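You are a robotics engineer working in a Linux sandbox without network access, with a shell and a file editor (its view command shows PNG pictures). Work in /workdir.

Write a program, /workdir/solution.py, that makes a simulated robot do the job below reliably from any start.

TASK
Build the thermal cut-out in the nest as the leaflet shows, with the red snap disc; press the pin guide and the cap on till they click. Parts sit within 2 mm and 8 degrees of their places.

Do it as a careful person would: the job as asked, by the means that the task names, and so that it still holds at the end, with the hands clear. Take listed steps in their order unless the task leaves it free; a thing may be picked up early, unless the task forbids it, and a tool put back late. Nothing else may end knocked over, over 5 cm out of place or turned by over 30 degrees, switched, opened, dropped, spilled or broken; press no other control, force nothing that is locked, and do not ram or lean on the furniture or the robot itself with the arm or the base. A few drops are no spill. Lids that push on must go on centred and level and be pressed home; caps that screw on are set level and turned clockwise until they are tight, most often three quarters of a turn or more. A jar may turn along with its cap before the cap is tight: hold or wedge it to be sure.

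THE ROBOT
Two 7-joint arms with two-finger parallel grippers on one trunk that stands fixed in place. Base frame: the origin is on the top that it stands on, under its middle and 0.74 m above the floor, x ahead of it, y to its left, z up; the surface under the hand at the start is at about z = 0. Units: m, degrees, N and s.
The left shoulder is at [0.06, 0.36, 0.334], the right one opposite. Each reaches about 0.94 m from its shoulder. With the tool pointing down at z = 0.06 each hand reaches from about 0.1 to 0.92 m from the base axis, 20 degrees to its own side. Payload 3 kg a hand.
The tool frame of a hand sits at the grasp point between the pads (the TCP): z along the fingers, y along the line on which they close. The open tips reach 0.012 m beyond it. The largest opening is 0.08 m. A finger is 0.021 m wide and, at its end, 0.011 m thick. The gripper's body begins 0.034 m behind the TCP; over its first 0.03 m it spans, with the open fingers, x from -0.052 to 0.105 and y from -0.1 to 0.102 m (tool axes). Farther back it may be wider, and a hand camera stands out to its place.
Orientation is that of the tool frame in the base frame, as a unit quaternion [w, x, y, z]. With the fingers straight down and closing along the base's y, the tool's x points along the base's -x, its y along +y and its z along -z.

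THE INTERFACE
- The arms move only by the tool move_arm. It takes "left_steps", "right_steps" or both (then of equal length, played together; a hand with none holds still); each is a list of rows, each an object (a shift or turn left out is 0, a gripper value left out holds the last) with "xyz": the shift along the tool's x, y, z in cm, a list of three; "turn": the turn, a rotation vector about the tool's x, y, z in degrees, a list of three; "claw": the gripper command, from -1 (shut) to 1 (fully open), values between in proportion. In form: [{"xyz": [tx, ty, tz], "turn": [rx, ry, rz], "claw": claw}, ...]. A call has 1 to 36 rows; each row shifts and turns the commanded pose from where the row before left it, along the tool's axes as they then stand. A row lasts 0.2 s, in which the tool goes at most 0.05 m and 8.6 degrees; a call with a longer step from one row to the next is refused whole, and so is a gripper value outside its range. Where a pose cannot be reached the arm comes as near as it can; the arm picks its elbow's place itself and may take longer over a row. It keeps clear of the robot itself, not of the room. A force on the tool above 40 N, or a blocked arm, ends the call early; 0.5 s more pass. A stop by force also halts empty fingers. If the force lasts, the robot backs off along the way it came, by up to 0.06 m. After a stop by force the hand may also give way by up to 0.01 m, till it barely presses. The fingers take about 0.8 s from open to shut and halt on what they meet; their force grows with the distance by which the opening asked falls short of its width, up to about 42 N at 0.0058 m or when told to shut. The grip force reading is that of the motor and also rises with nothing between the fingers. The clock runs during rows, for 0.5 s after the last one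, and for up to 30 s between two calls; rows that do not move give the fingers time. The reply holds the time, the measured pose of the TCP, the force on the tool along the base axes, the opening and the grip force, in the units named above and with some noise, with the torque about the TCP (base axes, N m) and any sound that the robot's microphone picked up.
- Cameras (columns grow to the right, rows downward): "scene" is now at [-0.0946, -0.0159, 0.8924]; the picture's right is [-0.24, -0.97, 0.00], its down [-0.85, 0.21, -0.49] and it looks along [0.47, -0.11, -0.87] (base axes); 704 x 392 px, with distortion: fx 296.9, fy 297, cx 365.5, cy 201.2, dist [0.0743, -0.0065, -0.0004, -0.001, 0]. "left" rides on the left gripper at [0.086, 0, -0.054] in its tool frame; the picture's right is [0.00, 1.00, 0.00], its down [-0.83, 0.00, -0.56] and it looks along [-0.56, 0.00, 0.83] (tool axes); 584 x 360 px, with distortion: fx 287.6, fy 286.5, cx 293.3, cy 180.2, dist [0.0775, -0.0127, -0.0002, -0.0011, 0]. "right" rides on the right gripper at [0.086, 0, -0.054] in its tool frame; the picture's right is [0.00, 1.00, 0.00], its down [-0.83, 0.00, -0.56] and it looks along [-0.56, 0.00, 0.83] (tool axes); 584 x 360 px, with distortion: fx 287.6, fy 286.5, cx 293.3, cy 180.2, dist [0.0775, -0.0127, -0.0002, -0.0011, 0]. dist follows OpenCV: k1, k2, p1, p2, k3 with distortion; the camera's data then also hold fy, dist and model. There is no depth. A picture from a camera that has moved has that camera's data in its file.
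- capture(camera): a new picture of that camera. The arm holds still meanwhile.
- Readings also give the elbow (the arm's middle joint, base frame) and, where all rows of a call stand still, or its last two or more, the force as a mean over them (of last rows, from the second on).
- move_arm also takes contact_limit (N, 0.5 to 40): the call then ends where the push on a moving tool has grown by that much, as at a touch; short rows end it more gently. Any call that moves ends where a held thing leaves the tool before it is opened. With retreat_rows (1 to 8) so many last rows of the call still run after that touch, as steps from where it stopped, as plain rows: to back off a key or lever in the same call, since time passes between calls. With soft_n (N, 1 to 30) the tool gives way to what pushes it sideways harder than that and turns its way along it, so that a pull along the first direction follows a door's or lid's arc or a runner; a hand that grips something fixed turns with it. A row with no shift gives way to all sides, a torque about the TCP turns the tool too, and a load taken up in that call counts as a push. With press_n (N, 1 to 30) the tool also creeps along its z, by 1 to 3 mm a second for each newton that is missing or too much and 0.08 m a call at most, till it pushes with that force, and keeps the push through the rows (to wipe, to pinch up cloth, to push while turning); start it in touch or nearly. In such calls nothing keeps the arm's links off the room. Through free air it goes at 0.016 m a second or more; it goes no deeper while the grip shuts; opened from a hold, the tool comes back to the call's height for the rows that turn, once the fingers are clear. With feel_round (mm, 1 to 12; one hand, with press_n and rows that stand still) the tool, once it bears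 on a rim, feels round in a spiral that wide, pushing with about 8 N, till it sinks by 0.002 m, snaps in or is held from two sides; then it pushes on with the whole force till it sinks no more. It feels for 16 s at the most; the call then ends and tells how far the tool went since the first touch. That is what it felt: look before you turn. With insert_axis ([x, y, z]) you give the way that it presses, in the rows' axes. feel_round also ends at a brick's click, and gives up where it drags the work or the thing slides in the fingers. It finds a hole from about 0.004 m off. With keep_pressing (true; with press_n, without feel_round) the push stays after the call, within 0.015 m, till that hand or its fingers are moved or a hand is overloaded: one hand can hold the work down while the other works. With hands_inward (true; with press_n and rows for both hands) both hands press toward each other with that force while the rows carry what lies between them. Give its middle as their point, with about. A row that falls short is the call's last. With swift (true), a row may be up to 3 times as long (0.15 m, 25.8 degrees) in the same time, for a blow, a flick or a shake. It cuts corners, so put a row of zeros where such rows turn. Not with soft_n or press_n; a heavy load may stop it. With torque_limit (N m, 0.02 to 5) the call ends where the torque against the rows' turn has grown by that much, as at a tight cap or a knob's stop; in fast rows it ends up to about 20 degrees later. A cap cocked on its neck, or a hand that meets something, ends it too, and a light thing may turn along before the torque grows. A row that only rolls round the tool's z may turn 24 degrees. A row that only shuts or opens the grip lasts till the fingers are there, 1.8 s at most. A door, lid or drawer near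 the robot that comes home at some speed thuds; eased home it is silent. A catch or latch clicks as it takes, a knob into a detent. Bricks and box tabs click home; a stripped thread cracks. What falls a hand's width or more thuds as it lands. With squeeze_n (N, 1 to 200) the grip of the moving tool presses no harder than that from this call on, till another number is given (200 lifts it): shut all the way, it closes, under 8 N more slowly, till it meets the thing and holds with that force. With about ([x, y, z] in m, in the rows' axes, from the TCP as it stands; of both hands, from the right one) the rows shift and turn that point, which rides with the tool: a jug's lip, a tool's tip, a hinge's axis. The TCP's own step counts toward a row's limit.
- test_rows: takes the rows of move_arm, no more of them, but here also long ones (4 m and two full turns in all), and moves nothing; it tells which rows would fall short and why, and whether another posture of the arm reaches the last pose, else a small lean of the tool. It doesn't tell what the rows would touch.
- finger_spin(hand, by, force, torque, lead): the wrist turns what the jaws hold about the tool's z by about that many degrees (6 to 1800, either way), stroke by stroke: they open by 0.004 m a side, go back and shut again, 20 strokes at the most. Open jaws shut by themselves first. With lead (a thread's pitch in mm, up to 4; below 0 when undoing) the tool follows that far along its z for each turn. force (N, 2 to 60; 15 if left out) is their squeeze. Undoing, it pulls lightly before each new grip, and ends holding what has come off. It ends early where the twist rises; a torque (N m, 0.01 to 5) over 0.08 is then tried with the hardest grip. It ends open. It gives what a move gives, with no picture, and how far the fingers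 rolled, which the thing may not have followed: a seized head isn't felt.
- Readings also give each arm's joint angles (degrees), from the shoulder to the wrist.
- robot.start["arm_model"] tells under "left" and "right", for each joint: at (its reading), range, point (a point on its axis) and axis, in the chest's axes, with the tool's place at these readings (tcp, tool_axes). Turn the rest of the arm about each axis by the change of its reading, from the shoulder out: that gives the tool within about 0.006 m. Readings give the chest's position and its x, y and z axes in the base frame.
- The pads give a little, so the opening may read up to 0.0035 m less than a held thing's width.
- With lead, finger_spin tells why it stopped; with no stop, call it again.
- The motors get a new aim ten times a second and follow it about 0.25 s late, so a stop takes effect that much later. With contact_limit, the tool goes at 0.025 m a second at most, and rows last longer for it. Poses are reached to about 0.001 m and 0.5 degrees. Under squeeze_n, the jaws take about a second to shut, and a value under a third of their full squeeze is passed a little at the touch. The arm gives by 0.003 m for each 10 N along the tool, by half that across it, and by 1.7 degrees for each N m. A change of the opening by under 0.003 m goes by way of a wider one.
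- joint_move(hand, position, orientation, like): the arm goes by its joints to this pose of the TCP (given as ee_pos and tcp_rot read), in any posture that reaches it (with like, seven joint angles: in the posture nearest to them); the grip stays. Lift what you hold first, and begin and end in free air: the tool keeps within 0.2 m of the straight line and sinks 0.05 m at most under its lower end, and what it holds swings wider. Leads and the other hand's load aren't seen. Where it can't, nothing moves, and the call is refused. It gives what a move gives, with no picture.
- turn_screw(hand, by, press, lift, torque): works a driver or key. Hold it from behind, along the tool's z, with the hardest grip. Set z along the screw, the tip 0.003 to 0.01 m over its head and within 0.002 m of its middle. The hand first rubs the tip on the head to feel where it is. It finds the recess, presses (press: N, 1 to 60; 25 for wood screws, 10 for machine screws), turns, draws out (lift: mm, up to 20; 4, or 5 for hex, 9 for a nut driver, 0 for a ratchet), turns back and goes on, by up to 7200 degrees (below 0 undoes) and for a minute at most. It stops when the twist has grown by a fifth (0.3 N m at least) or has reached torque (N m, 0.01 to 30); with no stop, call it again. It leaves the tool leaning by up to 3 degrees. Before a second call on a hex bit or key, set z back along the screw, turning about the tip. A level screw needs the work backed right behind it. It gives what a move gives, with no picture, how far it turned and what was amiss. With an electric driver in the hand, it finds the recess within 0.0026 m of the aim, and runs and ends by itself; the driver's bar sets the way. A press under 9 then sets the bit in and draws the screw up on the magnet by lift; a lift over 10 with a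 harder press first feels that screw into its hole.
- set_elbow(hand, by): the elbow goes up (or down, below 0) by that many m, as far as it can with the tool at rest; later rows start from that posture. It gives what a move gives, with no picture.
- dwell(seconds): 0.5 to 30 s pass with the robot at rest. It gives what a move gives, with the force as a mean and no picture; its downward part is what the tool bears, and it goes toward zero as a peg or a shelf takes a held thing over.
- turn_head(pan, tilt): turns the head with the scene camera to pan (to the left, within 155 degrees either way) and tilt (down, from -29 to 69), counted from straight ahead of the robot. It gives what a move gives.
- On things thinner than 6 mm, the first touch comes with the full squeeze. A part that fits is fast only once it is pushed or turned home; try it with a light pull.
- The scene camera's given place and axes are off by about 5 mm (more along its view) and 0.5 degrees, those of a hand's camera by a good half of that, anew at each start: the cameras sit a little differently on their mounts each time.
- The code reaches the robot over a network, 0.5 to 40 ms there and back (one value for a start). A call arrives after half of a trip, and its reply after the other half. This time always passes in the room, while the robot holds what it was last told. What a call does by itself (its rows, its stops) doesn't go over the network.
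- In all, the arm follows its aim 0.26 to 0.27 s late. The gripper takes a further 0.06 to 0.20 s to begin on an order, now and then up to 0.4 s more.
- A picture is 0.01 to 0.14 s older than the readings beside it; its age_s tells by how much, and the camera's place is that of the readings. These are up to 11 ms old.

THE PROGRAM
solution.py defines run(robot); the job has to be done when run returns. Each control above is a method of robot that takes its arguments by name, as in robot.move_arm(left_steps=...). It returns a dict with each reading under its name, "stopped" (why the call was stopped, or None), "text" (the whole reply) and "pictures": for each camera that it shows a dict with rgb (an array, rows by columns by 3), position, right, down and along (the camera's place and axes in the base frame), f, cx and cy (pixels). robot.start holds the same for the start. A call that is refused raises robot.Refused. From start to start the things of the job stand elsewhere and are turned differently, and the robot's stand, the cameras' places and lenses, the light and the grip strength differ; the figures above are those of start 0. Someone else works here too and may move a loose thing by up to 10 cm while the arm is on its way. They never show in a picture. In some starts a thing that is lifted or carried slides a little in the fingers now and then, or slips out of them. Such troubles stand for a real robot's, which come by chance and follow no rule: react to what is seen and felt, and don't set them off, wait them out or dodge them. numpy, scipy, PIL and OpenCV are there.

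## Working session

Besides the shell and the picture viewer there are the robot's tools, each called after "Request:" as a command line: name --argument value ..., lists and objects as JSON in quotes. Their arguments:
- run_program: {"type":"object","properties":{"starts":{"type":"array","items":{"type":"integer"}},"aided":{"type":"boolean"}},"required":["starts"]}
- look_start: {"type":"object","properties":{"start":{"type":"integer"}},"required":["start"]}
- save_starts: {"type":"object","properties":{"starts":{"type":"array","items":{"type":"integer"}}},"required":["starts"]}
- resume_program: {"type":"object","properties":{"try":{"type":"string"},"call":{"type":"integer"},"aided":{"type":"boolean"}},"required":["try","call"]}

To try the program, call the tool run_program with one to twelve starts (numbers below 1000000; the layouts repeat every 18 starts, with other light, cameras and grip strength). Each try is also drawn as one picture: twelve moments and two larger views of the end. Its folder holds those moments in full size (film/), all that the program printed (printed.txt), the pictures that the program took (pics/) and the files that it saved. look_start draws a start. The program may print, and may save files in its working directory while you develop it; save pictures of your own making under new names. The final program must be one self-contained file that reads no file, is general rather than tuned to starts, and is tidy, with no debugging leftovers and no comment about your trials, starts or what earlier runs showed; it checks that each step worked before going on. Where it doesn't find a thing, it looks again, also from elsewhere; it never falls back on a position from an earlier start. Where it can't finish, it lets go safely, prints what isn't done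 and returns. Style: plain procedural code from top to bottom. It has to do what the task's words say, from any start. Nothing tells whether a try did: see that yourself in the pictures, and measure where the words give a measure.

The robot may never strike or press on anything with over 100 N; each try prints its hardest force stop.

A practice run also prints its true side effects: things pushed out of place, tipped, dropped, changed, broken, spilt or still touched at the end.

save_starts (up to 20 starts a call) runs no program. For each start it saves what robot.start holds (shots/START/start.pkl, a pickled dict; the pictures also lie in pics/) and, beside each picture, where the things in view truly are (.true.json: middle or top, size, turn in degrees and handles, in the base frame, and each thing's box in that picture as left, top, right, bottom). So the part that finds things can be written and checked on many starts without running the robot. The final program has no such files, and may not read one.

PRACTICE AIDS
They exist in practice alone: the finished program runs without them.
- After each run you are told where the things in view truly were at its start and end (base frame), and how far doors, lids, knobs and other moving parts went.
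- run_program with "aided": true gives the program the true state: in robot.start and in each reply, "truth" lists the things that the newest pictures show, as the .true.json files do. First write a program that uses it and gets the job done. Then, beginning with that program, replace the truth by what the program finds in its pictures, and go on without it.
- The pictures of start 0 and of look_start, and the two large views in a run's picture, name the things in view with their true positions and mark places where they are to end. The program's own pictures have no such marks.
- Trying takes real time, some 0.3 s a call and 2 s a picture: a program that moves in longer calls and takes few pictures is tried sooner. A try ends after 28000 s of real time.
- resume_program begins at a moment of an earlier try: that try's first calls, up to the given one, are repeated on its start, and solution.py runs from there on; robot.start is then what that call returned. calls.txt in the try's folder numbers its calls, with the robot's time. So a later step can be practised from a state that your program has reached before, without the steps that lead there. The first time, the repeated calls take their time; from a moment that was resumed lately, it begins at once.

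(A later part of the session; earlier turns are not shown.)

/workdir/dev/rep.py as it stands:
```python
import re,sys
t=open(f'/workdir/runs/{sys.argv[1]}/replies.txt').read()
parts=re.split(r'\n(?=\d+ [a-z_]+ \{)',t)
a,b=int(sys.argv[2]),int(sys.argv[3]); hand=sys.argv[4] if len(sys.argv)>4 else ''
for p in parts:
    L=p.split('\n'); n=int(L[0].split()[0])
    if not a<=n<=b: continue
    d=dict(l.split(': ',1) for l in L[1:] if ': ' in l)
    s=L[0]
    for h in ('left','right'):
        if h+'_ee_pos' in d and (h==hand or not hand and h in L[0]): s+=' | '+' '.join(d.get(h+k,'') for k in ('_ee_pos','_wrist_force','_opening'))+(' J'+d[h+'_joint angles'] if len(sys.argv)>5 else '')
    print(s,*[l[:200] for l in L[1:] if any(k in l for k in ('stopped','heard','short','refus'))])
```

Request:
run_program --starts '[181,199,188,196,189,190,191,192,193,194,195,197]' --aided true

```text
start 181: the program ran to its end; ended at 795 s after 715 calls; force stops 0; side effects: none; picture: runs/049_start181/film.png
truly, at the start (base frame, m): ceramic body middle [0.163, 0.058, 0.012], turned 32.0 degrees; terminal block middle [0.19, -0.29, 0.007], turned 15.0 degrees; terminal block middle [0.354, -0.091, 0.007], turned 28.0 degrees; contact bridge middle [0.035, -0.132, 0.007], turned 171.0 degrees; red snap disc middle [0.262, 0.148, 0.004], turned -115.0 degrees; pin guide middle [0.352, 0.097, 0.006], turned 46.0 degrees; sensing cap middle [0.268, -0.107, 0.006], turned -77.0 degrees; leaflet middle [0.549, 0.001, 0.133], turned -94.0 degrees; blue snap disc middle [0.37, -0.03, 0.004], turned 90.0 degrees; thumb nut middle [0.39, 0.41, 0.008], turned 90.0 degrees; thumb nut middle [0.33, 0.41, 0.008], turned 90.0 degrees; brass spacer middle [0.39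, 0.48, 0.006], turned -90.0 degrees
truly, at the end (base frame, m): ceramic body middle [0.25, 0.011, 0.028], turned 90.0 degrees; terminal block middle [0.25, 0.033, 0.029], turned 90.0 degrees; red snap disc middle [0.251, 0.01, 0.046], turned -115.0 degrees; pin guide middle [0.25, 0.011, 0.04], turned 90.0 degrees; sensing cap middle [0.25, 0.011, 0.048], turned -72.0 degrees; dial thermometer middle [0.258, 0.47, 0.041], turned -90.0 degrees; thumb nut middle [0.33, 0.41, 0.008], turned 90.0 degrees; thumb nut middle [0.39, 0.41, 0.008], turned 90.0 degrees; brass spacer middle [0.33, 0.48, 0.006], turned -90.0 degrees; brass spacer middle [0.39, 0.48, 0.006], turned -90.0 degrees; cartridge heater middle [0.258, 0.532, 0.03], turned -90.0 degrees; ceramic stand-off middle [0.33, 0.545, 0.01], turned -90.0 degrees; ceramic stand-off middle [0.39, 0.545, 0.01], turned -90.0 degrees; finger guard middle [0.39, 0.72, 0.036], turned -90.0 degrees
The cut-out is built.

start 199: the program ran to its end; ended at 587 s after 495 calls; force stops 0; side effects: none; picture: runs/049_start199/film.png
truly, at the start (base frame, m): ceramic body middle [0.163, 0.058, 0.012], turned 32.0 degrees; terminal block middle [0.19, -0.29, 0.007], turned 15.0 degrees; terminal block middle [0.354, -0.091, 0.007], turned 28.0 degrees; contact bridge middle [0.035, -0.132, 0.007], turned 171.0 degrees; red snap disc middle [0.262, 0.148, 0.004], turned -115.0 degrees; pin guide middle [0.352, 0.097, 0.006], turned 46.0 degrees; sensing cap middle [0.268, -0.107, 0.006], turned -77.0 degrees; thumb nut middle [0.39, 0.41, 0.008], turned 90.0 degrees; leaflet middle [0.549, 0.001, 0.133], turned -94.0 degrees; brass spacer middle [0.39, 0.48, 0.006], turned -90.0 degrees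; thumb nut middle [0.33, 0.41, 0.008], turned 90.0 degrees; ceramic stand-off middle [0.39, 0.545, 0.01], turned -90.0 degrees; brass spacer middle [0.33, 0.48, 0.006], turned -90.0 degrees; blue snap disc middle [0.37, -0.03, 0.004], turned 90.0 degrees; cartridge heater middle [0.258, 0.408, 0.03], turned -90.0 degrees; dial thermometer middle [0.258, 0.47, 0.041], turned -90.0 degrees
truly, at the end (base frame, m): ceramic body middle [0.25, 0.011, 0.028], turned 90.0 degrees; terminal block middle [0.249, 0.032, 0.029], turned 90.0 degrees; red snap disc middle [0.249, 0.011, 0.046], turned -115.0 degrees; pin guide middle [0.25, 0.011, 0.04], turned 90.0 degrees; sensing cap middle [0.25, 0.011, 0.048], turned -78.0 degrees; dial thermometer middle [0.258, 0.47, 0.041], turned -90.0 degrees; cartridge heater middle [0.258, 0.408, 0.03], turned -90.0 degrees; thumb nut middle [0.39, 0.41, 0.008], turned 90.0 degrees; thumb nut middle [0.33, 0.41, 0.008], turned 90.0 degrees; brass spacer middle [0.39, 0.48, 0.006], turned -90.0 degrees; brass spacer middle [0.33, 0.48, 0.006], turned -90.0 degrees; cartridge heater middle [0.258, 0.532, 0.03], turned -90.0 degrees; ceramic stand-off middle [0.39, 0.545, 0.01], turned -90.0 degrees; ceramic stand-off middle [0.33, 0.545, 0.01], turned -90.0 degrees; finger guard middle [0.39, 0.72, 0.036], turned -90.0 degrees
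The guide has slipped from the fingers.
The cut-out is built.

start 188: the program ran to its end; ended at 570 s after 533 calls; force stops 0; side effects: none; picture: runs/049_start188/film.png
truly, at the start (base frame, m): ceramic body middle [0.067, 0.121, 0.012], turned -4.0 degrees; terminal block middle [0.069, -0.244, 0.007], turned -82.0 degrees; terminal block middle [0.318, -0.263, 0.007], turned 98.0 degrees; contact bridge middle [0.269, -0.083, 0.007], turned -173.0 degrees; red snap disc middle [0.346, 0.045, 0.004], turned 153.0 degrees; pin guide middle [0.096, -0.099, 0.006], turned 28.0 degrees; sensing cap middle [0.176, 0.121, 0.006], turned 13.0 degrees; leaflet middle [0.502, 0.009, 0.133], turned -88.0 degrees; thumb nut middle [0.34, 0.41, 0.008], turned 90.0 degrees; thumb nut middle [0.28, 0.41, 0.008], turned 90.0 degrees; brass spacer middle [0.34, 0.48, 0.006], turned -90.0 degrees; blue snap disc middle [0.32, -0.03, 0.004], turned 90.0 degrees
truly, at the end (base frame, m): ceramic body middle [0.2, 0.011, 0.028], turned -90.0 degrees; terminal block middle [0.2, -0.011, 0.029], turned -90.0 degrees; terminal block middle [0.2, 0.033, 0.029], turned 90.0 degrees; red snap disc middle [0.2, 0.01, 0.046], turned 34.0 degrees; pin guide middle [0.2, 0.011, 0.04], turned 90.0 degrees; sensing cap middle [0.2, 0.011, 0.048], turned 13.0 degrees; thumb nut middle [0.34, 0.41, 0.008], turned 90.0 degrees; thumb nut middle [0.28, 0.41, 0.008], turned 90.0 degrees; brass spacer middle [0.34, 0.48, 0.006], turned -90.0 degrees; ceramic stand-off middle [0.34, 0.545, 0.01], turned -90.0 degrees; ceramic stand-off middle [0.28, 0.545, 0.01], turned -90.0 degrees; leaflet middle [0.524, 0.72, 0.133], turned -90.0 degrees; finger guard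 middle [0.34, 0.72, 0.036], turned -90.0 degrees
The terminal has slipped from the fingers.
The cut-out is built.

start 196: the program ran to its end; ended at 496 s after 456 calls; force stops 0; side effects: none; picture: runs/049_start196/film.png
truly, at the start (base frame, m): ceramic body middle [0.361, 0.033, 0.012], turned -138.0 degrees; terminal block middle [0.089, 0.108, 0.007], turned 57.0 degrees; terminal block middle [0.312, -0.081, 0.007], turned 38.0 degrees; contact bridge middle [0.196, 0.306, 0.007], turned 142.0 degrees; red snap disc middle [0.335, 0.239, 0.004], turned 180.0 degrees; pin guide middle [0.16, 0.152, 0.006], turned 94.0 degrees; sensing cap middle [0.193, -0.024, 0.006], turned 95.0 degrees; leaflet middle [0.541, 0.157, 0.133], turned -94.0 degrees; thumb nut middle [0.39, 0.56, 0.008], turned 90.0 degrees; blue snap disc middle [0.37, 0.12, 0.004], turned 90.0 degrees; thumb nut middle [0.33, 0.56, 0.008], turned 90.0 degrees; brass spacer middle [0.39, 0.63, 0.006], turned -90.0 degrees
truly, at the end (base frame, m): ceramic body middle [0.25, 0.161, 0.028], turned -90.0 degrees; terminal block middle [0.25, 0.139, 0.029], turned -90.0 degrees; terminal block middle [0.25, 0.182, 0.029], turned 90.0 degrees; contact bridge middle [0.249, 0.16, 0.035], turned 91.0 degrees; red snap disc middle [0.25, 0.161, 0.046], turned -151.0 degrees; pin guide middle [0.25, 0.161, 0.04], turned 90.0 degrees; sensing cap middle [0.25, 0.161, 0.048], turned 94.0 degrees; cartridge heater middle [0.258, 0.558, 0.03], turned -90.0 degrees; dial thermometer middle [0.258, 0.62, 0.041], turned -90.0 degrees; thumb nut middle [0.33, 0.56, 0.008], turned 90.0 degrees; thumb nut middle [0.39, 0.56, 0.008], turned 90.0 degrees; brass spacer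 middle [0.33, 0.63, 0.006], turned -90.0 degrees; brass spacer middle [0.39, 0.63, 0.006], turned -90.0 degrees; leaflet middle [0.541, 0.157, 0.133], turned -94.0 degrees; cartridge heater middle [0.258, 0.682, 0.03], turned -90.0 degrees; ceramic stand-off middle [0.33, 0.695, 0.01], turned -90.0 degrees
The cut-out is built.

start 189: the program ran to its end; ended at 524 s after 432 calls; force stops 0; side effects: none; picture: runs/049_start189/film.png
truly, at the start (base frame, m): ceramic body middle [0.347, 0.204, 0.012], turned 96.0 degrees; terminal block middle [0.319, 0.088, 0.007], turned -97.0 degrees; terminal block middle [0.245, 0.008, 0.007], turned -139.0 degrees; contact bridge middle [0.372, -0.002, 0.007], turned 12.0 degrees; red snap disc middle [0.206, -0.087, 0.004], turned -11.0 degrees; pin guide middle [0.472, 0.009, 0.006], turned 147.0 degrees; sensing cap middle [0.281, -0.184, 0.006], turned 60.0 degrees; leaflet middle [0.622, -0.062, 0.133], turned -91.0 degrees; blue snap disc middle [0.42, -0.08, 0.004], turned 90.0 degrees; thumb nut middle [0.44, 0.36, 0.008], turned 90.0 degrees; thumb nut middle [0.38, 0.36, 0.008], turned 90.0 degrees; brass spacer middle [0.44, 0.43, 0.006], turned -90.0 degrees; cartridge heater middle [0.308, 0.358, 0.03], turned -90.0 degrees; dial thermometer middle [0.308, 0.42, 0.041], turned -90.0 degrees; brass spacer middle [0.38, 0.43, 0.006], turned -90.0 degrees
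truly, at the end (base frame, m): ceramic body middle [0.301, -0.04, 0.028], turned 90.0 degrees; terminal block middle [0.301, -0.019, 0.029], turned 90.0 degrees; pin guide middle [0.301, -0.04, 0.04], turned 90.0 degrees; sensing cap middle [0.301, -0.04, 0.048], turned 61.0 degrees; dial thermometer middle [0.308, 0.42, 0.041], turned -90.0 degrees; cartridge heater middle [0.308, 0.358, 0.03], turned -90.0 degrees; cartridge heater middle [0.308, 0.482, 0.03], turned -90.0 degrees; brass spacer middle [0.38, 0.43, 0.006], turned -90.0 degrees; thumb nut middle [0.38, 0.36, 0.008], turned 90.0 degrees; ceramic stand-off middle [0.38, 0.495, 0.01], turned -90.0 degrees; sample switch middle [0.252, 0.354, 0.022], turned -90.0 degrees; brass spacer middle [0.44, 0.43, 0.006], turned -90.0 degrees; thumb nut middle [0.44, 0.36, 0.008], turned 90.0 degrees; ceramic stand-off middle [0.44, 0.495, 0.01], turned -90.0 degrees; finger guard middle [0.44, 0.67, 0.036], turned -90.0 degrees
The cut-out is built.

start 190: the program ran to its end; ended at 469 s after 416 calls; force stops 0; side effects: none; picture: runs/049_start190/film.png
truly, at the start (base frame, m): ceramic body middle [0.302, 0.176, 0.012], turned -90.0 degrees; terminal block middle [0.327, -0.091, 0.007], turned 77.0 degrees; terminal block middle [0.155, -0.127, 0.007], turned 5.0 degrees; contact bridge middle [0.212, -0.317, 0.007], turned 174.0 degrees; red snap disc middle [0.18, -0.016, 0.004], turned -112.0 degrees; pin guide middle [0.186, -0.189, 0.006], turned 3.0 degrees; sensing cap middle [0.333, -0.19, 0.006], turned 105.0 degrees; leaflet middle [0.533, -0.168, 0.133], turned -89.0 degrees; blue snap disc middle [0.37, -0.13, 0.004], turned 90.0 degrees; thumb nut middle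 [0.39, 0.31, 0.008], turned 90.0 degrees; thumb nut middle [0.33, 0.31, 0.008], turned 90.0 degrees; brass spacer middle [0.39, 0.38, 0.006], turned -90.0 degrees; cartridge heater middle [0.258, 0.308, 0.03], turned -90.0 degrees
truly, at the end (base frame, m): ceramic body middle [0.25, -0.09, 0.028], turned -90.0 degrees; terminal block middle [0.25, -0.069, 0.029], turned 90.0 degrees; pin guide middle [0.25, -0.09, 0.04], turned 90.0 degrees; sensing cap middle [0.25, -0.09, 0.048], turned 75.0 degrees; dial thermometer middle [0.258, 0.37, 0.041], turned -90.0 degrees; ceramic stand-off middle [0.39, 0.445, 0.01], turned -90.0 degrees; ceramic stand-off middle [0.33, 0.445, 0.01], turned -90.0 degrees; brass spacer middle [0.39, 0.38, 0.006], turned -90.0 degrees; brass spacer middle [0.33, 0.38, 0.006], turned -90.0 degrees; cartridge heater middle [0.258, 0.308, 0.03], turned -90.0 degrees; thumb nut middle [0.39, 0.31, 0.008], turned 90.0 degrees; thumb nut middle [0.33, 0.31, 0.008], turned 90.0 degrees; sample switch middle [0.202, 0.348, 0.022], turned -90.0 degrees; finger guard middle [0.39, 0.62, 0.036], turned -90.0 degrees; sample switch middle [0.202, 0.304, 0.022], turned -90.0 degrees; leaflet middle [0.573, 0.62, 0.133], turned -90.0 degrees
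The cut-out is built.

start 191: the program ran to its end; ended at 485 s after 401 calls; force stops 0; side effects: none; picture: runs/049_start191/film.png
truly, at the start (base frame, m): ceramic body middle [0.253, 0.257, 0.012], turned -92.0 degrees; terminal block middle [0.23, -0.097, 0.007], turned -17.0 degrees; terminal block middle [0.311, -0.028, 0.007], turned 61.0 degrees; contact bridge middle [0.352, 0.378, 0.007], turned -76.0 degrees; red snap disc middle [0.194, -0.031, 0.004], turned -12.0 degrees; pin guide middle [0.332, 0.192, 0.006], turned -51.0 degrees; sensing cap middle [0.243, -0.189, 0.006], turned 78.0 degrees; leaflet middle [0.584, 0.118, 0.133], turned -90.0 degrees; blue snap disc middle [0.37, 0.07, 0.004], turned 90.0 degrees; thumb nut middle [0.39, 0.51, 0.008], turned 90.0 degrees; thumb nut middle [0.33, 0.51, 0.008], turned 90.0 degrees; cartridge heater middle [0.258, 0.508, 0.03], turned -90.0 degrees; brass spacer middle [0.39, 0.58, 0.006], turned -90.0 degrees
truly, at the end (base frame, m): ceramic body middle [0.25, 0.111, 0.028], turned -90.0 degrees; terminal block middle [0.25, 0.133, 0.029], turned 90.0 degrees; red snap disc middle [0.25, 0.111, 0.046], turned -12.0 degrees; pin guide middle [0.25, 0.111, 0.04], turned 90.0 degrees; sensing cap middle [0.25, 0.111, 0.048], turned 108.0 degrees; dial thermometer middle [0.258, 0.57, 0.041], turned -90.0 degrees; thumb nut middle [0.39, 0.51, 0.008], turned 90.0 degrees; thumb nut middle [0.33, 0.51, 0.008], turned 90.0 degrees; brass spacer middle [0.39, 0.58, 0.006], turned -90.0 degrees; brass spacer middle [0.33, 0.58, 0.006], turned -90.0 degrees; cartridge heater middle [0.258, 0.632, 0.03], turned -90.0 degrees; ceramic stand-off middle [0.39, 0.645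, 0.01], turned -90.0 degrees; ceramic stand-off middle [0.33, 0.645, 0.01], turned -90.0 degrees
The cut-out is built.

start 192: the program ran to its end; ended at 668 s after 534 calls; force stops 0; side effects: none; picture: runs/049_start192/film.png
truly, at the start (base frame, m): ceramic body middle [0.256, 0.208, 0.012], turned 7.0 degrees; terminal block middle [0.363, -0.066, 0.007], turned -169.0 degrees; terminal block middle [0.372, -0.232, 0.007], turned -167.0 degrees; contact bridge middle [0.25, -0.159, 0.007], turned 172.0 degrees; red snap disc middle [0.185, 0.015, 0.004], turned -177.0 degrees; pin guide middle [0.377, 0.103, 0.006], turned 100.0 degrees; sensing cap middle [0.509, -0.203, 0.006], turned 32.0 degrees; leaflet middle [0.607, 0.063, 0.133], turned -91.0 degrees; thumb nut middle [0.44, 0.36, 0.008], turned 90.0 degrees; blue snap disc middle [0.42, -0.08, 0.004], turned 90.0 degrees; thumb nut middle [0.38, 0.36, 0.008], turned 90.0 degrees; brass spacer middle [0.44, 0.43, 0.006], turned -90.0 degrees; cartridge heater middle [0.308, 0.358, 0.03], turned -90.0 degrees
truly, at the end (base frame, m): ceramic body middle [0.3, -0.04, 0.028], turned 90.0 degrees; terminal block middle [0.301, -0.019, 0.029], turned 90.0 degrees; pin guide middle [0.3, -0.04, 0.04], turned 90.0 degrees; sensing cap middle [0.3, -0.04, 0.048], turned 62.0 degrees; dial thermometer middle [0.308, 0.42, 0.041], turned -90.0 degrees; cartridge heater middle [0.308, 0.482, 0.03], turned -90.0 degrees; cartridge heater middle [0.308, 0.358, 0.03], turned -90.0 degrees; brass spacer middle [0.38, 0.43, 0.006], turned -90.0 degrees; sample switch middle [0.252, 0.398, 0.022], turned -90.0 degrees; thumb nut middle [0.38, 0.36, 0.008], turned 90.0 degrees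; ceramic stand-off middle [0.38, 0.495, 0.01], turned -90.0 degrees; sample switch middle [0.252, 0.354, 0.022], turned -90.0 degrees; brass spacer middle [0.44, 0.43, 0.006], turned -90.0 degrees; thumb nut middle [0.44, 0.36, 0.008], turned 90.0 degrees; ceramic stand-off middle [0.44, 0.495, 0.01], turned -90.0 degrees; finger guard middle [0.44, 0.67, 0.036], turned -90.0 degrees
The cut-out is built.

start 193: the program ran to its end; ended at 527 s after 434 calls; force stops 0; side effects: none; picture: runs/049_start193/film.png
truly, at the start (base frame, m): ceramic body middle [0.116, 0.17, 0.012], turned 133.0 degrees; terminal block middle [0.378, -0.085, 0.007], turned -126.0 degrees; terminal block middle [0.341, -0.313, 0.007], turned -88.0 degrees; contact bridge middle [0.431, -0.15, 0.007], turned 54.0 degrees; red snap disc middle [0.175, -0.123, 0.004], turned 86.0 degrees; pin guide middle [0.435, 0.077, 0.006], turned 75.0 degrees; sensing cap middle [0.419, -0.004, 0.006], turned -96.0 degrees; leaflet middle [0.625, 0.055, 0.133], turned -88.0 degrees; blue snap disc middle [0.42, -0.08, 0.004], turned 90.0 degrees; thumb nut middle [0.44, 0.36, 0.008], turned 90.0 degrees
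truly, at the end (base frame, m): ceramic body middle [0.3, -0.04, 0.028], turned 90.0 degrees; terminal block middle [0.3, -0.018, 0.029], turned 90.0 degrees; pin guide middle [0.3, -0.04, 0.04], turned -90.0 degrees; sensing cap middle [0.3, -0.04, 0.048], turned -66.0 degrees; dial thermometer middle [0.308, 0.42, 0.041], turned -90.0 degrees; cartridge heater middle [0.308, 0.482, 0.03], turned -90.0 degrees; cartridge heater middle [0.308, 0.358, 0.03], turned -90.0 degrees; brass spacer middle [0.38, 0.43, 0.006], turned -90.0 degrees; thumb nut middle [0.38, 0.36, 0.008], turned 90.0 degrees; ceramic stand-off middle [0.38, 0.495, 0.01], turned -90.0 degrees; sample switch middle [0.252, 0.354, 0.022], turned -90.0 degrees; brass spacer middle [0.44, 0.43, 0.006], turned -90.0 degrees; thumb nut middle [0.44, 0.36, 0.008], turned 90.0 degrees; ceramic stand-off middle [0.44, 0.495, 0.01], turned -90.0 degrees; finger guard middle [0.44, 0.67, 0.036], turned -90.0 degrees
The cut-out is built.

start 194: the program ran to its end; ended at 717 s after 666 calls; force stops 0; side effects: none; picture: runs/049_start194/film.png
truly, at the start (base frame, m): ceramic body middle [0.311, 0.241, 0.012], turned 0.0 degrees; terminal block middle [0.19, -0.021, 0.007], turned 121.0 degrees; terminal block middle [0.13, -0.052, 0.007], turned -15.0 degrees; contact bridge middle [0.339, -0.047, 0.007], turned 7.0 degrees; red snap disc middle [0.43, -0.038, 0.004], turned 82.0 degrees; pin guide middle [0.122, 0.061, 0.006], turned -151.0 degrees; sensing cap middle [0.205, -0.131, 0.006], turned -173.0 degrees; leaflet middle [0.583, 0.122, 0.133], turned -90.0 degrees; thumb nut middle [0.39, 0.46, 0.008], turned 90.0 degrees; blue snap disc middle [0.37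, 0.02, 0.004], turned 90.0 degrees; brass spacer middle [0.39, 0.53, 0.006], turned -90.0 degrees; thumb nut middle [0.33, 0.46, 0.008], turned 90.0 degrees
truly, at the end (base frame, m): ceramic body middle [0.25, 0.06, 0.028], turned 90.0 degrees; terminal block middle [0.251, 0.082, 0.029], turned 90.0 degrees; red snap disc middle [0.251, 0.06, 0.046], turned -159.0 degrees; pin guide middle [0.25, 0.06, 0.04], turned -90.0 degrees; sensing cap middle [0.25, 0.06, 0.048], turned -148.0 degrees; dial thermometer middle [0.258, 0.52, 0.041], turned -90.0 degrees; thumb nut middle [0.39, 0.46, 0.008], turned 90.0 degrees; thumb nut middle [0.33, 0.46, 0.008], turned 90.0 degrees; brass spacer middle [0.39, 0.53, 0.006], turned -90.0 degrees; brass spacer middle [0.33, 0.53, 0.006], turned -90.0 degrees; cartridge heater middle [0.258, 0.582, 0.03], turned -90.0 degrees; ceramic stand-off middle [0.39, 0.595, 0.01], turned -90.0 degrees; ceramic stand-off middle [0.33, 0.595, 0.01], turned -90.0 degrees
The guide has slipped from the fingers.
The guide has slipped from the fingers.
The cut-out is built.

start 195: the program ran to its end; ended at 426 s after 359 calls; force stops 0; side effects: none; picture: runs/049_start195/film.png
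truly, at the start (base frame, m): ceramic body middle [0.282, 0.283, 0.012], turned -37.0 degrees; terminal block middle [0.279, -0.012, 0.007], turned 152.0 degrees; terminal block middle [0.217, -0.05, 0.007], turned -36.0 degrees; contact bridge middle [0.47, -0.025, 0.007], turned -6.0 degrees; red snap disc middle [0.195, 0.099, 0.004], turned -111.0 degrees; pin guide middle [0.479, 0.082, 0.006], turned -179.0 degrees; sensing cap middle [0.415, -0.172, 0.006], turned -42.0 degrees; leaflet middle [0.626, 0.049, 0.133], turned -92.0 degrees; thumb nut middle [0.44, 0.51, 0.008], turned 90.0 degrees; blue snap disc middle [0.42, 0.07, 0.004], turned 90.0 degrees; thumb nut middle [0.38, 0.51, 0.008], turned 90.0 degrees; cartridge heater middle [0.308, 0.508, 0.03], turned -90.0 degrees; dial thermometer middle [0.308, 0.57, 0.041], turned -90.0 degrees; brass spacer middle [0.44, 0.58, 0.006], turned -90.0 degrees
truly, at the end (base frame, m): ceramic body middle [0.3, 0.111, 0.028], turned -90.0 degrees; terminal block middle [0.3, 0.133, 0.029], turned 90.0 degrees; terminal block middle [0.299, 0.089, 0.029], turned -90.0 degrees; contact bridge middle [0.3, 0.11, 0.035], turned 90.0 degrees; red snap disc middle [0.3, 0.111, 0.046], turned -141.0 degrees; pin guide middle [0.3, 0.111, 0.04], turned -90.0 degrees; sensing cap middle [0.3, 0.111, 0.048], turned 18.0 degrees; dial thermometer middle [0.308, 0.57, 0.041], turned -90.0 degrees; cartridge heater middle [0.308, 0.508, 0.03], turned -90.0 degrees; thumb nut middle [0.38, 0.51, 0.008], turned 90.0 degrees; thumb nut middle [0.44, 0.51, 0.008], turned 90.0 degrees; brass spacer middle [0.38, 0.58, 0.006], turned -90.0 degrees; cartridge heater middle [0.308, 0.632, 0.03], turned -90.0 degrees; sample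 switch middle [0.252, 0.592, 0.022], turned -90.0 degrees; brass spacer middle [0.44, 0.58, 0.006], turned -90.0 degrees; sample switch middle [0.252, 0.636, 0.022], turned -90.0 degrees
The cut-out is built.

start 197: the program ran to its end; ended at 486 s after 385 calls; force stops 0; side effects: none; picture: runs/049_start197/film.png
truly, at the start (base frame, m): ceramic body middle [0.422, 0.126, 0.012], turned -84.0 degrees; terminal block middle [0.162, -0.121, 0.007], turned 52.0 degrees; terminal block middle [0.217, 0.121, 0.007], turned -15.0 degrees; contact bridge middle [0.192, 0.179, 0.007], turned 5.0 degrees; red snap disc middle [0.19, -0.012, 0.004], turned -174.0 degrees; pin guide middle [0.286, -0.067, 0.006], turned -36.0 degrees; sensing cap middle [0.439, -0.141, 0.006], turned -135.0 degrees; leaflet middle [0.59, 0.143, 0.133], turned -98.0 degrees; thumb nut middle [0.44, 0.46, 0.008], turned 90.0 degrees; thumb nut middle [0.38, 0.46, 0.008], turned 90.0 degrees; blue snap disc middle [0.42, 0.02, 0.004], turned 90.0 degrees; cartridge heater middle [0.308, 0.458, 0.03], turned -90.0 degrees; dial thermometer middle [0.308, 0.52, 0.041], turned -90.0 degrees; brass spacer middle [0.44, 0.53, 0.006], turned -90.0 degrees; brass spacer middle [0.38, 0.53, 0.006], turned -90.0 degrees; sample switch middle [0.252, 0.454, 0.022], turned -90.0 degrees
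truly, at the end (base frame, m): ceramic body middle [0.3, 0.061, 0.028], turned 90.0 degrees; terminal block middle [0.3, 0.083, 0.029], turned 91.0 degrees; terminal block middle [0.3, 0.039, 0.029], turned -90.0 degrees; red snap disc middle [0.3, 0.061, 0.046], turned -143.0 degrees; pin guide middle [0.3, 0.061, 0.04], turned -90.0 degrees; sensing cap middle [0.3, 0.061, 0.048], turned -105.0 degrees; dial thermometer middle [0.308, 0.52, 0.041], turned -90.0 degrees; cartridge heater middle [0.308, 0.458, 0.03], turned -90.0 degrees; thumb nut middle [0.38, 0.46, 0.008], turned 90.0 degrees; thumb nut middle [0.44, 0.46, 0.008], turned 90.0 degrees; cartridge heater middle [0.308, 0.582, 0.03], turned -90.0 degrees; brass spacer middle [0.38, 0.53, 0.006], turned -90.0 degrees; brass spacer middle [0.44, 0.53, 0.006], turned -90.0 degrees; ceramic stand-off middle [0.38, 0.595, 0.01], turned -90.0 degrees; sample switch middle [0.252, 0.586, 0.022], turned -90.0 degrees; ceramic stand-off middle [0.44, 0.595, 0.01], turned -90.0 degrees
The cut-out is built.
```

```bash
cd /workdir; grep -l "leant" runs/049*/replies.txt; grep -h "^heard" runs/049*/replies.txt | sort | uniq -c; grep -h "stopped:" runs/049*/log.txt | sed 's/^\[[^]]*\]//; s/row [0-9]*//' | sort | uniq -c; for n in 181 194 192; do echo == $n; grep -E "plan|RECOVER|LOST|not gripped|unfold|survey|set down|placed|UNFIN" runs/049_start$n/log.txt | cut -c1-170; done
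```

```text
     24 heard: snap
      1     stopped: stopped in  (left hand): the held thing left the tool; the commanded pose is now the measured one
      3     stopped: stopped in  (right hand): the held thing left the tool; the commanded pose is now the measured one
== 181
[24 20s 60w] survey [('nest', [249.0, 12.0, -90.0], 0.6)]
[63 84s 132w] no plan body 0
[86 115s 238w] survey [('disc', [262.0, 149.0, -0.0], 0.73), ('spare disc', [370.0, -30.0, -0.0], 0.65), ('bridge', [36.0, -133.0, -8.0], 0.64), ('guide', [352.0, 98.0, 4
[88 115s 258w] plan body right [163.03  58.37  20.1   32.11   0.  ] cost 1.62
[117 164s 276w] placed body [250.34  10.64  16.    89.63   0.  ] [-0.06 -0.27  0.    0.    0.    0.1 ] 0.68
[132 183s 284w] plan terminal right [365.55 -84.56  14.1   26.21   0.  ] cost 1.72
[174 228s 313w] placed terminal [250.07  32.9   22.    88.43   0.  ] [ 0.3   0.55  0.    0.    0.   -1.11] 0.62
[239 232s 360w] plan aside terminal left [ 194.45 -288.82   16.98 -165.     30.  ] to [ 260.   -189.91    0.    -35.      0.  ] cost 4.27
[262 265s 375w] set down terminal [-1.23 -0.45  0.45 -0.26  0.21  0.1 ]
[266 268s 376w] plan terminal left [ 271.06 -197.65   14.1   -35.      0.  ] cost 1.05
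[301 310s 395w] placed terminal [250.78 -12.04  22.   -88.5    0.  ] [0.67 0.78 0.   0.   0.   1.64] 0.56
[305 312s 396w] plan bridge left [  35.66 -133.08   19.1   171.64    0.  ] cost 0.84
[326 343s 408w] plan bridge left [  34.38 -131.97   19.1   171.09    0.  ] cost 1.85
[347 364s 416w] not gripped bridge [ 0.6   0.39 -1.6  -0.01 -0.11  0.01]
[362 396s 435w] plan aside bridge left [  34.17 -132.12   16.6  -143.71    0.  ] to [160.   -89.91   0.    41.29   0.  ] cost 1.38
[387 420s 443w] not gripped bridge [-0.59  0.77 -3.3  -0.18 -0.18 -0.02]
[388 420s 444w] unfold left [  34.32 -132.23   41.9  -144.13    0.  ] [-0. -0.]
[406 440s 461w] plan aside bridge left [  34.32 -132.23   16.6  -114.13    0.  ] to [160.   -89.91   0.    40.87   0.  ] cost 1.50
[432 470s 471w] set down bridge [-0.2   1.12  0.   -0.16 -0.04 -0.02]
[438 478s 474w] plan bridge left [ 160.    -89.91   19.1  -139.13    0.  ] cost 0.62
[475 518s 490w] placed bridge [249.88  10.49  28.    93.49   0.  ] [0.63 0.5  0.   0.   0.   3.43] 0.54
[477 518s 490w] plan guide left [ 352.48   97.53   15.6  -134.34    0.  ] cost 0.96
[538 585s 518w] placed guide [249.43  11.56  34.    89.82   0.  ] [ 1.55  0.2   0.    0.    0.   -0.71] 0.69
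[540 585s 519w] plan disc right [261.67 148.19  17.1  105.     0.  ] cost 0.50
[576 622s 533w] placed disc [249.96  11.41  42.     0.13   0.  ] [ 0.55 -0.2   0.    0.    0.   -0.  ] 0.80
[580 626s 535w] plan cap left [ 267.52 -106.77   15.1  -105.      0.  ] cost 0.80
[640 694s 569w] RECOVER cap [249.4   10.49] 4 [250.87  13.24  46.07 -35.56   9.08] [ 0.13 -0.09  0.99] 0.55
[651 718s 582w] plan aside cap right [250.6   14.05  56.42  69.44   0.  ] to [300.   130.09   0.   -35.56   0.  ] cost 7.34
[663 741s 588w] set down cap [-0.87 -0.48  0.12 -0.07 -0.12 -0.39]
[667 744s 590w] plan cap right [300.   130.09  15.1   99.44   0.  ] cost 0.48
[713 792s 608w] placed cap [249.99  11.86  42.   -30.11   0.  ] [-0.23  0.61  0.    0.    0.    0.  ] 0.76
== 194
[22 19s 64w] survey [('nest', [251.0, 59.0, -90.0], 0.65)]
[61 84s 160w] no plan body 0
[84 113s 252w] survey [('bridge', [337.0, -48.0, 8.0], 0.72), ('spare disc', [370.0, 20.0, -0.0], 0.72), ('disc', [430.0, -38.0, -0.0], 0.67), ('cap', [205.0, -130.0, -0.
[86 113s 262w] plan body right [311.74 241.49  20.1  179.35   0.  ] cost 1.85
[98 143s 269w] plan body right [311.33 241.01  20.1   -0.56   0.  ] cost 2.15
[121 155s 301w] plan aside body right [251.22 208.55  13.6   89.8    0.  ] to [300.   180.14   0.    99.8    0.  ] cost 2.52
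[141 184s 315w] set down body [ 0.13 -0.14  0.    0.13 -0.22  0.28]
[145 187s 317w] plan body right [300.   180.14  20.1   99.8    0.  ] cost 0.61
[175 218s 337w] placed body [250.43  59.75  16.    89.74   0.  ] [-0.26 -0.08  0.    0.    0.   -0.  ] 0.69
[179 222s 339w] plan terminal left [194.71 -30.09  14.1  -65.22   0.  ] cost 1.57
[188 230s 344w] plan terminal left [143.05 -54.77  14.1  -14.31   0.  ] cost 1.39
[215 262s 360w] set down terminal [-0.21 -0.01 -6.7   0.03  0.23  0.17]
[219 264s 362w] plan terminal left [143.5  -55.04  14.1  -14.3    0.  ] cost 2.39
[267 313s 385w] placed terminal [249.57  37.48  22.   -90.45   0.  ] [ 0.05 -0.74  0.    0.    0.   -0.24] 0.69
[269 313s 390w] plan aside terminal left [ 189.5   -20.77   13.6  -150.46    0.  ] to [360.   100.14   0.   169.54   0.  ] cost 1.72
[289 339s 400w] set down terminal [ 0.73 -0.19 -3.3   0.09  0.07  0.09]
[302 359s 406w] plan terminal right [346.72 102.59  14.1  169.54   0.  ] cost 1.00
[339 401s 426w] placed terminal [250.01  81.92  22.    89.16   0.  ] [ 0.47 -0.22  0.    0.    0.   -0.45] 0.71
[341 401s 427w] plan bridge right [337.33 -47.96  19.1    7.61   0.  ] cost 1.11
[383 445s 447w] placed bridge [248.99  59.67  28.    91.83   0.  ] [-0.2   0.66  0.    0.    0.    2.06] 0.72
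[387 446s 448w] plan guide right [ 122.26   61.74   15.6  -151.31    0.  ] cost 1.09
[406 466s 455w] LOST guide [121.35  61.16   0.    28.58   0.  ] [ 151.4    62.     75.2  -179.77    0.16]
[423 482s 473w] RECOVER guide [136.37  61.58] 4 [129.25  61.91   0.37  17.68   0.82] [-0.01 -0.01  1.  ] 0.57
[429 499s 478w] plan guide right [ 129.25   61.91   15.6  -162.32    0.  ] cost 2.08
[451 521s 486w] LOST guide [128.7   61.99   0.    17.69   0.  ] [155.7   61.3   74.7  174.61   0.26]
[468 538s 503w] RECOVER guide [142.2   61.64] 4 [132.74  66.69   0.27  13.57   0.53] [ 0.01 -0.01  1.  ] 0.59
[528 556s 523w] plan guide left [ 132.74   66.69   15.6  -166.43    0.  ] cost 5.49
[577 616s 546w] placed guide [250.19  60.99  34.    89.55   0.  ] [ 1.45 -0.69  0.    0.    0.   -0.3 ] 0.68
[579 616s 546w] plan disc right [430.63 -38.24  17.1   -0.     0.  ] cost 1.36
[611 652s 561w] placed disc [251.08  60.11  42.   119.68   0.  ] [-1.13 -0.43  0.    0.    0.    0.  ] 0.83
[615 657s 563w] plan cap left [ 204.95 -131.44   15.1  -120.      0.  ] cost 1.52
[664 713s 585w] placed cap [250.56  60.81  42.    29.76   0.  ] [ 0.83  1.15  0.    0.    0.   -0.  ] 0.77
== 192
[23 20s 65w] survey [('nest', [295.0, -41.0, -90.0], 0.66)]
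[62 85s 152w] no plan body 0
[85 115s 255w] survey [('bridge', [249.0, -159.0, -8.0], 0.71), ('spare disc', [420.0, -80.0, -0.0], 0.67), ('disc', [184.0, 14.0, -0.0], 0.67), ('guide', [378.0, 105.0, 
[115 159s 305w] survey [('disc', [183.0, 13.0, -0.0], 0.76), ('spare disc', [421.0, -78.0, -0.0], 0.74), ('bridge', [250.0, -159.0, -8.0], 0.72), ('cap', [510.0, -201.0, 
[117 159s 324w] plan body right [ 256.07  208.14   20.1  -171.89    0.  ] cost 1.53
[147 230s 352w] set down body [ 0.29  0.36 -3.1  -0.21 -0.24  0.03]
[151 232s 353w] plan body right [256.06 207.92  20.1   97.59   0.  ] cost 2.08
[191 275s 373w] placed body [300.3  -39.49  16.    90.31   0.  ] [ 0.62 -0.15  0.    0.    0.    0.09] 0.74
[196 282s 376w] plan terminal left [ 359.27 -234.21   14.1  -165.78    0.  ] cost 1.98
[239 331s 399w] placed terminal [301.44 -62.59  22.   -89.72   0.  ] [ 0.71  0.64  0.    0.    0.   -0.02] 0.57
[241 331s 405w] plan aside terminal left [ 363.96  -64.98   13.6  -170.25    0.  ] to [ 200.    -79.81    0.   -170.25    0.  ] cost 2.59
[259 357s 413w] set down terminal [-0.28  0.14  0.9  -0.01  0.11  0.11]
[263 359s 414w] plan terminal left [186.7  -82.09  14.1    9.75   0.  ] cost 1.34
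[302 405s 434w] placed terminal [300.48 -19.1   22.    88.86   0.  ] [-0.53 -0.06  0.    0.    0.   -0.69] 0.64
[304 405s 435w] plan bridge left [ 250.12 -159.65   19.1   172.44    0.  ] cost 1.22
[335 440s 450w] placed bridge [299.92 -39.69  28.    88.39   0.  ] [ 0.45  0.43  0.    0.    0.   -1.55] 0.58
[339 443s 451w] plan guide right [378.37 105.4   15.6   99.67   0.  ] cost 0.46
[381 494s 472w] placed guide [300.4  -41.75  34.   -90.07   0.  ] [ 1.59 -0.04  0.    0.    0.    0.  ] 0.67
[385 498s 475w] plan disc right [185.08  14.73  17.1  120.     0.  ] cost 0.48
[397 508s 481w] plan disc right [184.77  14.6   17.1  105.     0.  ] cost 0.58
[404 514s 490w] plan aside disc right [192.28 106.56  13.6  120.     0.  ] to [240.   100.19   0.    -0.     0.  ] cost 1.41
[423 540s 497w] set down disc [ 0.56  0.21 -0.2   0.02  0.26  0.16]
[427 542s 500w] plan disc right [240.   100.19  17.1  120.     0.  ] cost 0.50
[461 577s 514w] placed disc [299.46 -40.74  42.   -29.96   0.  ] [-0.63 -0.87  0.    0.    0.   -0.  ] 0.81
[463 577s 521w] plan aside cap right [ 506.78 -206.6    16.98   60.     30.  ] to [ 380.   -159.81    0.     -0.      0.  ] cost 3.90
[485 610s 530w] set down cap [ 0.25 -0.68  0.18  0.12 -0.33  0.04]
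[489 612s 533w] plan cap right [ 380.   -159.81   15.1    75.      0.  ] cost 0.46
[532 664s 552w] placed cap [300.22 -41.33  42.    29.97   0.  ] [-0.31 -1.04  0.    0.    0.   -0.  ] 0.50
```

```bash
cd /workdir; awk -F'[][ ]' '$2>=303 && $2<=432' runs/049_start181/log.txt | cut -c1-230 | head -90; python3 dev/rep.py 049_start181 305 348 left J | cut -c1-230
```

```text
[305 312s 396w] plan bridge left [  35.66 -133.08   19.1   171.64    0.  ] cost 0.84
[310 318s 399w]    seen bridge [  34.38 -131.97    0.     -8.91    0.  ] moved 1.70 score 0.74 0.74
[311 318s 399w]    test left [  34.38 -131.97   51.9   171.09    0.  ] row 2 (row 2: the arm would meet the robot's body; short by 0.006 m and 0.0 degrees; no clear posture reaches the last pose from here; it does with the tool tu
[316 330s 403w] untwist left [-37.1, 6.3, 94.0, 117.4, -6.7, 63.6, 60.1]
[317 331s 403w] joint move left [-37.6, 6.5, 94.6, 117.6, -7.0, 63.1, 60.2]
[318 335s 404w]    now [53.0, -19.0, 1.7, 128.9, 0.4, 70.1, 54.5]
[320 337s 405w] joint move left [27.9, -55.1, -32.1, 153.9, -26.2, 78.2, 14.0]
[321 339s 406w]    now [-15.9, -46.7, 3.9, 155.2, 3.0, 71.4, -14.2]
[324 343s 407w]    test left [  34.38 -131.97   19.1    -8.91    0.  ] row 1, 2 (row 1: the arm would meet the robot's body; short by 0.012 m and 6.0 degrees; no clear posture reaches the last pose from here; it does with the tool
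[326 343s 408w] plan bridge left [  34.38 -131.97   19.1   171.09    0.  ] cost 1.85
[331 349s 410w]    seen bridge [  34.49 -131.83    0.     -9.1     0.  ] moved 0.18 score 0.70 0.70
[336 353s 413w] hover bridge [  34.17 -132.12    0.     -8.71    0.  ] [-0.27 -0.34  0.    0.    0.    0.4 ] 0.63
[339 356s 413w]    settled 2 [-0.53  0.    0.6  -0.11  0.12  0.33]
[347 364s 416w]    settled 5 [-0.59 -0.39  1.6   0.01  0.11 -0.01]
[347 364s 416w] not gripped bridge [ 0.6   0.39 -1.6  -0.01 -0.11  0.01]
[353 378s 420w] untwist left [-43.8, 2.2, 99.8, 117.4, -2.6, 62.9, 57.1]
[354 379s 421w] joint move left [-43.5, 2.3, 99.5, 117.4, -2.7, 62.9, 57.2]
[355 383s 421w]    now [52.6, -18.9, 2.1, 128.7, 0.4, 70.2, 54.5]
[357 385s 422w] joint move left [27.8, -55.4, -31.9, 154.0, -26.1, 78.4, 14.2]
[358 387s 423w]    now [-15.8, -46.7, 4.1, 155.2, 3.0, 71.2, -14.2]
[362 396s 435w] plan aside bridge left [  34.17 -132.12   16.6  -143.71    0.  ] to [160.   -89.91   0.    41.29   0.  ] cost 1.38
[367 401s 437w]    seen bridge [  34.57 -132.      0.     -8.86    0.  ] moved 0.41 score 0.72 0.72
[372 405s 438w] hover bridge [  34.32 -132.23    0.     -9.13    0.  ] [-0.21 -0.26  0.    0.    0.   -0.26] 0.70
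[379 411s 440w]    settled 5 [-0.51 -0.45 -1.5   0.18  0.18  0.02]
[387 420s 443w]    settled 5 [ 0.6  -0.78  3.3   0.18  0.18  0.02]
[387 420s 443w] not gripped bridge [-0.59  0.77 -3.3  -0.18 -0.18 -0.02]
[388 420s 444w] unfold left [  34.32 -132.23   41.9  -144.13    0.  ] [-0. -0.]
[391 427s 446w]    test left [370. -90. 340.  -0.   0.] row 1 (row 1: the arm would meet the other arm; short by 0.182 m and 71.0 degrees; another posture of the arm reaches the last pose)
[392 427s 446w]    test left [370. -90. 340.  -0.   0.] row 1, 2, 3, 4 (row 1: the arm would meet the other arm; short by 0.261 m and 0.0 degrees; another posture of the arm reaches the last pose)
[393 427s 447w]    test left [370. -90. 340.  -0.   0.] row 1, 2, 3 (row 1: the arm would meet the other arm; short by 0.369 m and 0.0 degrees; another posture of the arm reaches the last pose)
[394 427s 447w]    test left [370. -90. 340.  -0.   0.] row 1 (row 1: the arm would meet the other arm; short by 0.182 m and 71.0 degrees; another posture of the arm reaches the last pose)
[395 427s 447w]    test left [370. -90. 340.  -0.   0.] row 1, 2, 3, 4 (row 1: the arm would meet the other arm; short by 0.261 m and 0.0 degrees; another posture of the arm reaches the last pose)
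[396 427s 448w]    test left [370. -90. 340.  -0.   0.] row 1, 2, 3 (row 1: the arm would meet the other arm; short by 0.369 m and 0.0 degrees; another posture of the arm reaches the last pose)
[397 427s 448w]    test left [370. -90. 340.  -0.   0.] row 1, 2, 3 (row 1: the arm would meet the other arm; short by 0.134 m and 0.0 degrees; another posture of the arm reaches the last pose)
[398 427s 449w]    test left [370. -90. 340.  -0.   0.] row 1, 2, 3, 4, 5 (row 1: the arm would meet the other arm; short by 0.134 m and 0.0 degrees; another posture of the arm reaches the last pose)
[399 427s 450w]    test left [370. -90. 340.  -0.   0.] row 1, 2, 3, 4 (row 1: the arm would meet the other arm; short by 0.134 m and 0.0 degrees; another posture of the arm reaches the last pose)
[399 427s 450w] joint move left [8.0, 58.7, 91.3, 132.1, -65.2, 70.2, -7.9]
[400 431s 451w]    now [-16.4, -46.5, 4.2, 155.0, 3.4, 71.6, -14.7]
[403 440s 460w]    test left [  34.32 -132.23   16.6  -129.13    0.  ] row 2 (row 2: the arm would meet the robot's body; short by 0.008 m and 0.0 degrees; no clear posture reaches the last pose from here; it does with the tool tu
[404 440s 460w]    test left [  34.32 -132.23   16.6  -159.13    0.  ] row 2 (row 2: the arm would meet the robot's body; short by 0.023 m and 0.0 degrees; no clear posture reaches the last pose from here; it does with the tool tu
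[406 440s 461w] plan aside bridge left [  34.32 -132.23   16.6  -114.13    0.  ] to [160.   -89.91   0.    40.87   0.  ] cost 1.50
[411 446s 463w]    seen bridge [  34.71 -132.27    0.     -8.52    0.  ] moved 0.38 score 0.75 0.75
[416 449s 464w] hover bridge [  34.73 -132.62    0.     -8.53    0.  ] [ 0.07 -0.35  0.    0.    0.   -0.01] 0.61
[420 453s 465w]    settled 3 [-0.19  0.12  0.1   0.16 -0.45 -0.39]
[428 462s 468w]    settled 5 [-0.72 -0.09  0.1   0.03  0.16  0.12]
[429 463s 468w] gripped bridge opening 6.00 [ 0.59  0.04 -0.1  -0.41  0.   -0.12]
[432 470s 471w] set down bridge [-0.2   1.12  0.   -0.16 -0.04 -0.02]
305 test_rows {'left_steps': 7}
306 move_arm {'left_steps': 3, 'squeeze_n': 200} | [0.2399, -0.0986, 0.1316] [-0.3, -0.5, -0.3] 0.0162 J[18.6, 16.6, 47.8, 138.2, -22.7, 32.6, -29.2]
307 test_rows {'left_steps': 1}
308 move_arm {'left_steps': 10} | [0.036, -0.1311, 0.1308] [0.3, 0.4, -0.7] 0.0162 J[15.8, 43.3, 75.1, 134.4, -59.1, 50.6, -56.0]
309 dwell {'seconds': 0.5} | [0.0364, -0.131, 0.1308] [-1.4, -0.1, -0.3] 0.0162 J[15.8, 43.3, 75.0, 134.4, -59.1, 50.5, -55.8]
310 capture {'camera': 'left'}
311 test_rows {'left_steps': 2} left hand would fall short: row 2 (row 2: the arm would meet the robot's body; short by 0.006 m and 0.0 degrees; no clear posture reaches the last pose from here; it does with the tool turned by [9.
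312 test_rows {'left_steps': 5}
313 move_arm {'left_steps': 36} | [0.2821, 0.2245, 0.3599] [0.4, -0.2, 0.6] 0.0162 J[-102.2, 70.4, 145.7, 158.0, -31.8, 88.7, 65.8]
314 move_arm {'left_steps': 5} | [0.3623, 0.4229, 0.3588] [0.7, 0.4, -0.2] 0.0162 J[-117.8, 82.0, 131.1, 149.2, -49.3, 102.3, 39.0]
315 test_rows {'left_steps': 2}
316 move_arm {'left_steps': 12} | [0.3725, -0.0884, 0.3412] [0.8, -0.5, 0.5] 0.0162 J[-37.1, 6.3, 94.0, 117.4, -6.7, 63.6, 60.1]
317 set_elbow {'hand': 'left', 'by': 0.3} | [0.3727, -0.089, 0.3411] [-0.2, 0.7, -0.4] 0.0162 J[-37.6, 6.5, 94.6, 117.6, -7.0, 63.1, 60.2]
318 joint_move {'hand': 'left', 'position': [0.32, -0.01, 0.4], 'orientation': [0, 0, 1, 0], 'like': [55, -20, 0, 130, 0, 70, 55]} | [0.3203, -0.0099, 0.4] [0.5, 0.0, 0.0] 0.0162 J[53.0, -19.0, 1.7, 128.9, 0.4, 70.1, 54.5]
319 test_rows {'left_steps': 2}
320 move_arm {'left_steps': 10} | [0.3594, 0.4199, 0.3571] [0.2, 0.0, -0.6] 0.0162 J[27.9, -55.1, -32.1, 153.9, -26.2, 78.2, 14.0]
321 joint_move {'hand': 'left', 'position': [0.36, 0.42, 0.36], 'orientation': [0, 0, 1, 0], 'like': [-20, -40, 0, 150, 0, 68, -20]} | [0.3599, 0.4197, 0.3598] [0.4, 0.8, -0.2] 0.0162 J[-15.9, -46.7, 3.9, 155.2, 3.0, 71.4, -14.2]
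322 test_rows {'left_steps': 2}
323 move_arm {'left_steps': 15} | [0.2382, -0.101, 0.1286] [-1.1, -0.3, 0.5] 0.0162 J[31.2, 14.5, 36.1, 138.0, -16.7, 31.7, -33.0]
324 test_rows {'left_steps': 2} left hand would fall short: row 1, 2 (row 1: the arm would meet the robot's body; short by 0.012 m and 6.0 degrees; no clear posture reaches the last pose from here; it does with the tool turned by 
325 test_rows {'left_steps': 2}
326 test_rows {'left_steps': 7}
327 move_arm {'left_steps': 3, 'squeeze_n': 200} | [0.2389, -0.1007, 0.1285] [-0.8, -0.1, 0.1] 0.0162 J[31.0, 14.5, 36.2, 138.1, -16.6, 31.3, -33.0]
328 test_rows {'left_steps': 1}
329 move_arm {'left_steps': 10} | [0.0345, -0.1317, 0.1308] [0.3, -0.5, -0.5] 0.0162 J[15.7, 44.8, 75.6, 134.1, -60.2, 51.7, -55.9]
330 dwell {'seconds': 0.5} | [0.0349, -0.1315, 0.1307] [0.6, -0.4, 0.1] 0.0162 J[15.6, 44.7, 75.5, 134.2, -60.2, 51.6, -55.8]
331 capture {'camera': 'left'}
332 test_rows {'left_steps': 2}
333 move_arm {'left_steps': 3} | [0.0365, -0.1308, 0.0541] [-0.1, 0.0, 0.5] 0.0162 J[22.9, 53.1, 64.4, 131.6, -72.8, 48.9, -49.7]
334 move_arm {'left_steps': 4, 'contact_limit': 4} | [0.0351, -0.1323, 0.0326] [0.1, -0.4, -0.1] 0.0162 J[22.6, 59.7, 64.2, 129.9, -79.2, 52.2, -47.3]
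335 dwell {'seconds': 0.5} | [0.0351, -0.1322, 0.0327] [0.1, -0.9, -0.2] 0.0162 J[22.6, 59.6, 64.2, 129.9, -79.2, 52.2, -47.2]
336 capture {'camera': 'left'}
337 move_arm {'left_steps': 1} | [0.035, -0.132, 0.0324] [-0.3, 0.0, -1.4] 0.0162 J[21.7, 61.4, 65.2, 129.8, -80.4, 53.8, -47.0]
338 move_arm {'left_steps': 2} | [0.0333, -0.1323, 0.0328] [0.6, 0.6, -1.1] 0.0162 J[21.1, 62.9, 66.1, 129.8, -81.4, 55.3, -46.0]
339 move_arm {'left_steps': 2} | [0.0347, -0.1322, 0.0325] [-0.1, -0.7, 0.1] 0.0162 J[21.1, 62.8, 66.0, 129.7, -81.4, 55.2, -46.2]
340 move_arm {'left_steps': 4, 'contact_limit': 3} | [0.0346, -0.133, 0.0244] [0.0, 0.5, -0.3] 0.0162 J[21.0, 65.2, 65.8, 129.1, -83.5, 56.4, -45.7]
341 move_arm {'left_steps': 4, 'contact_limit': 3} | [0.0346, -0.1318, 0.0237] [0.1, -0.5, 0.6] 0.0162 J[20.9, 65.1, 65.7, 129.3, -83.6, 56.3, -45.6]
342 move_arm {'left_steps': 2} | [0.0343, -0.1319, 0.0236] [-0.1, -0.2, -0.1] 0.0162 J[21.1, 64.9, 65.7, 129.4, -84.0, 56.2, -45.5] left hand out of reach, approached as far as the arm can: row 2 (row 2: the arm would meet the rob
343 move_arm {'left_steps': 2} | [0.0346, -0.1319, 0.0205] [0.6, -0.3, 0.4] 0.0162 J[19.1, 69.9, 67.8, 129.1, -87.5, 60.6, -45.0]
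344 move_arm {'left_steps': 2} | [0.0349, -0.1335, 0.0195] [-0.3, 0.1, 0.4] 0.0162 J[19.3, 70.1, 67.7, 128.6, -87.1, 60.5, -45.6]
345 move_arm {'left_steps': 2} | [0.0333, -0.1327, 0.0211] [-0.2, -0.2, -0.8] 0.0162 J[19.2, 70.0, 67.8, 128.9, -87.0, 60.5, -45.4]
346 move_arm {'left_steps': 2} | [0.0347, -0.1326, 0.0205] [1.3, -0.5, 0.5] 0.0162 J[19.1, 70.0, 67.7, 128.9, -87.0, 60.4, -45.5]
347 move_arm {'left_steps': 2} | [0.0347, -0.1326, 0.0207] [-0.1, 0.1, -0.2] 0.0162 J[19.1, 69.9, 67.7, 128.9, -87.0, 60.4, -45.5] left hand out of reach, approached as far as the arm can: row 2 (row 2: the arm would meet the robo
348 move_arm {'left_steps': 2} | [0.0348, -0.1313, 0.0425] [-1.0, -0.9, 0.3] 0.0162 J[17.6, 68.1, 70.4, 130.2, -84.4, 61.3, -46.1]
```

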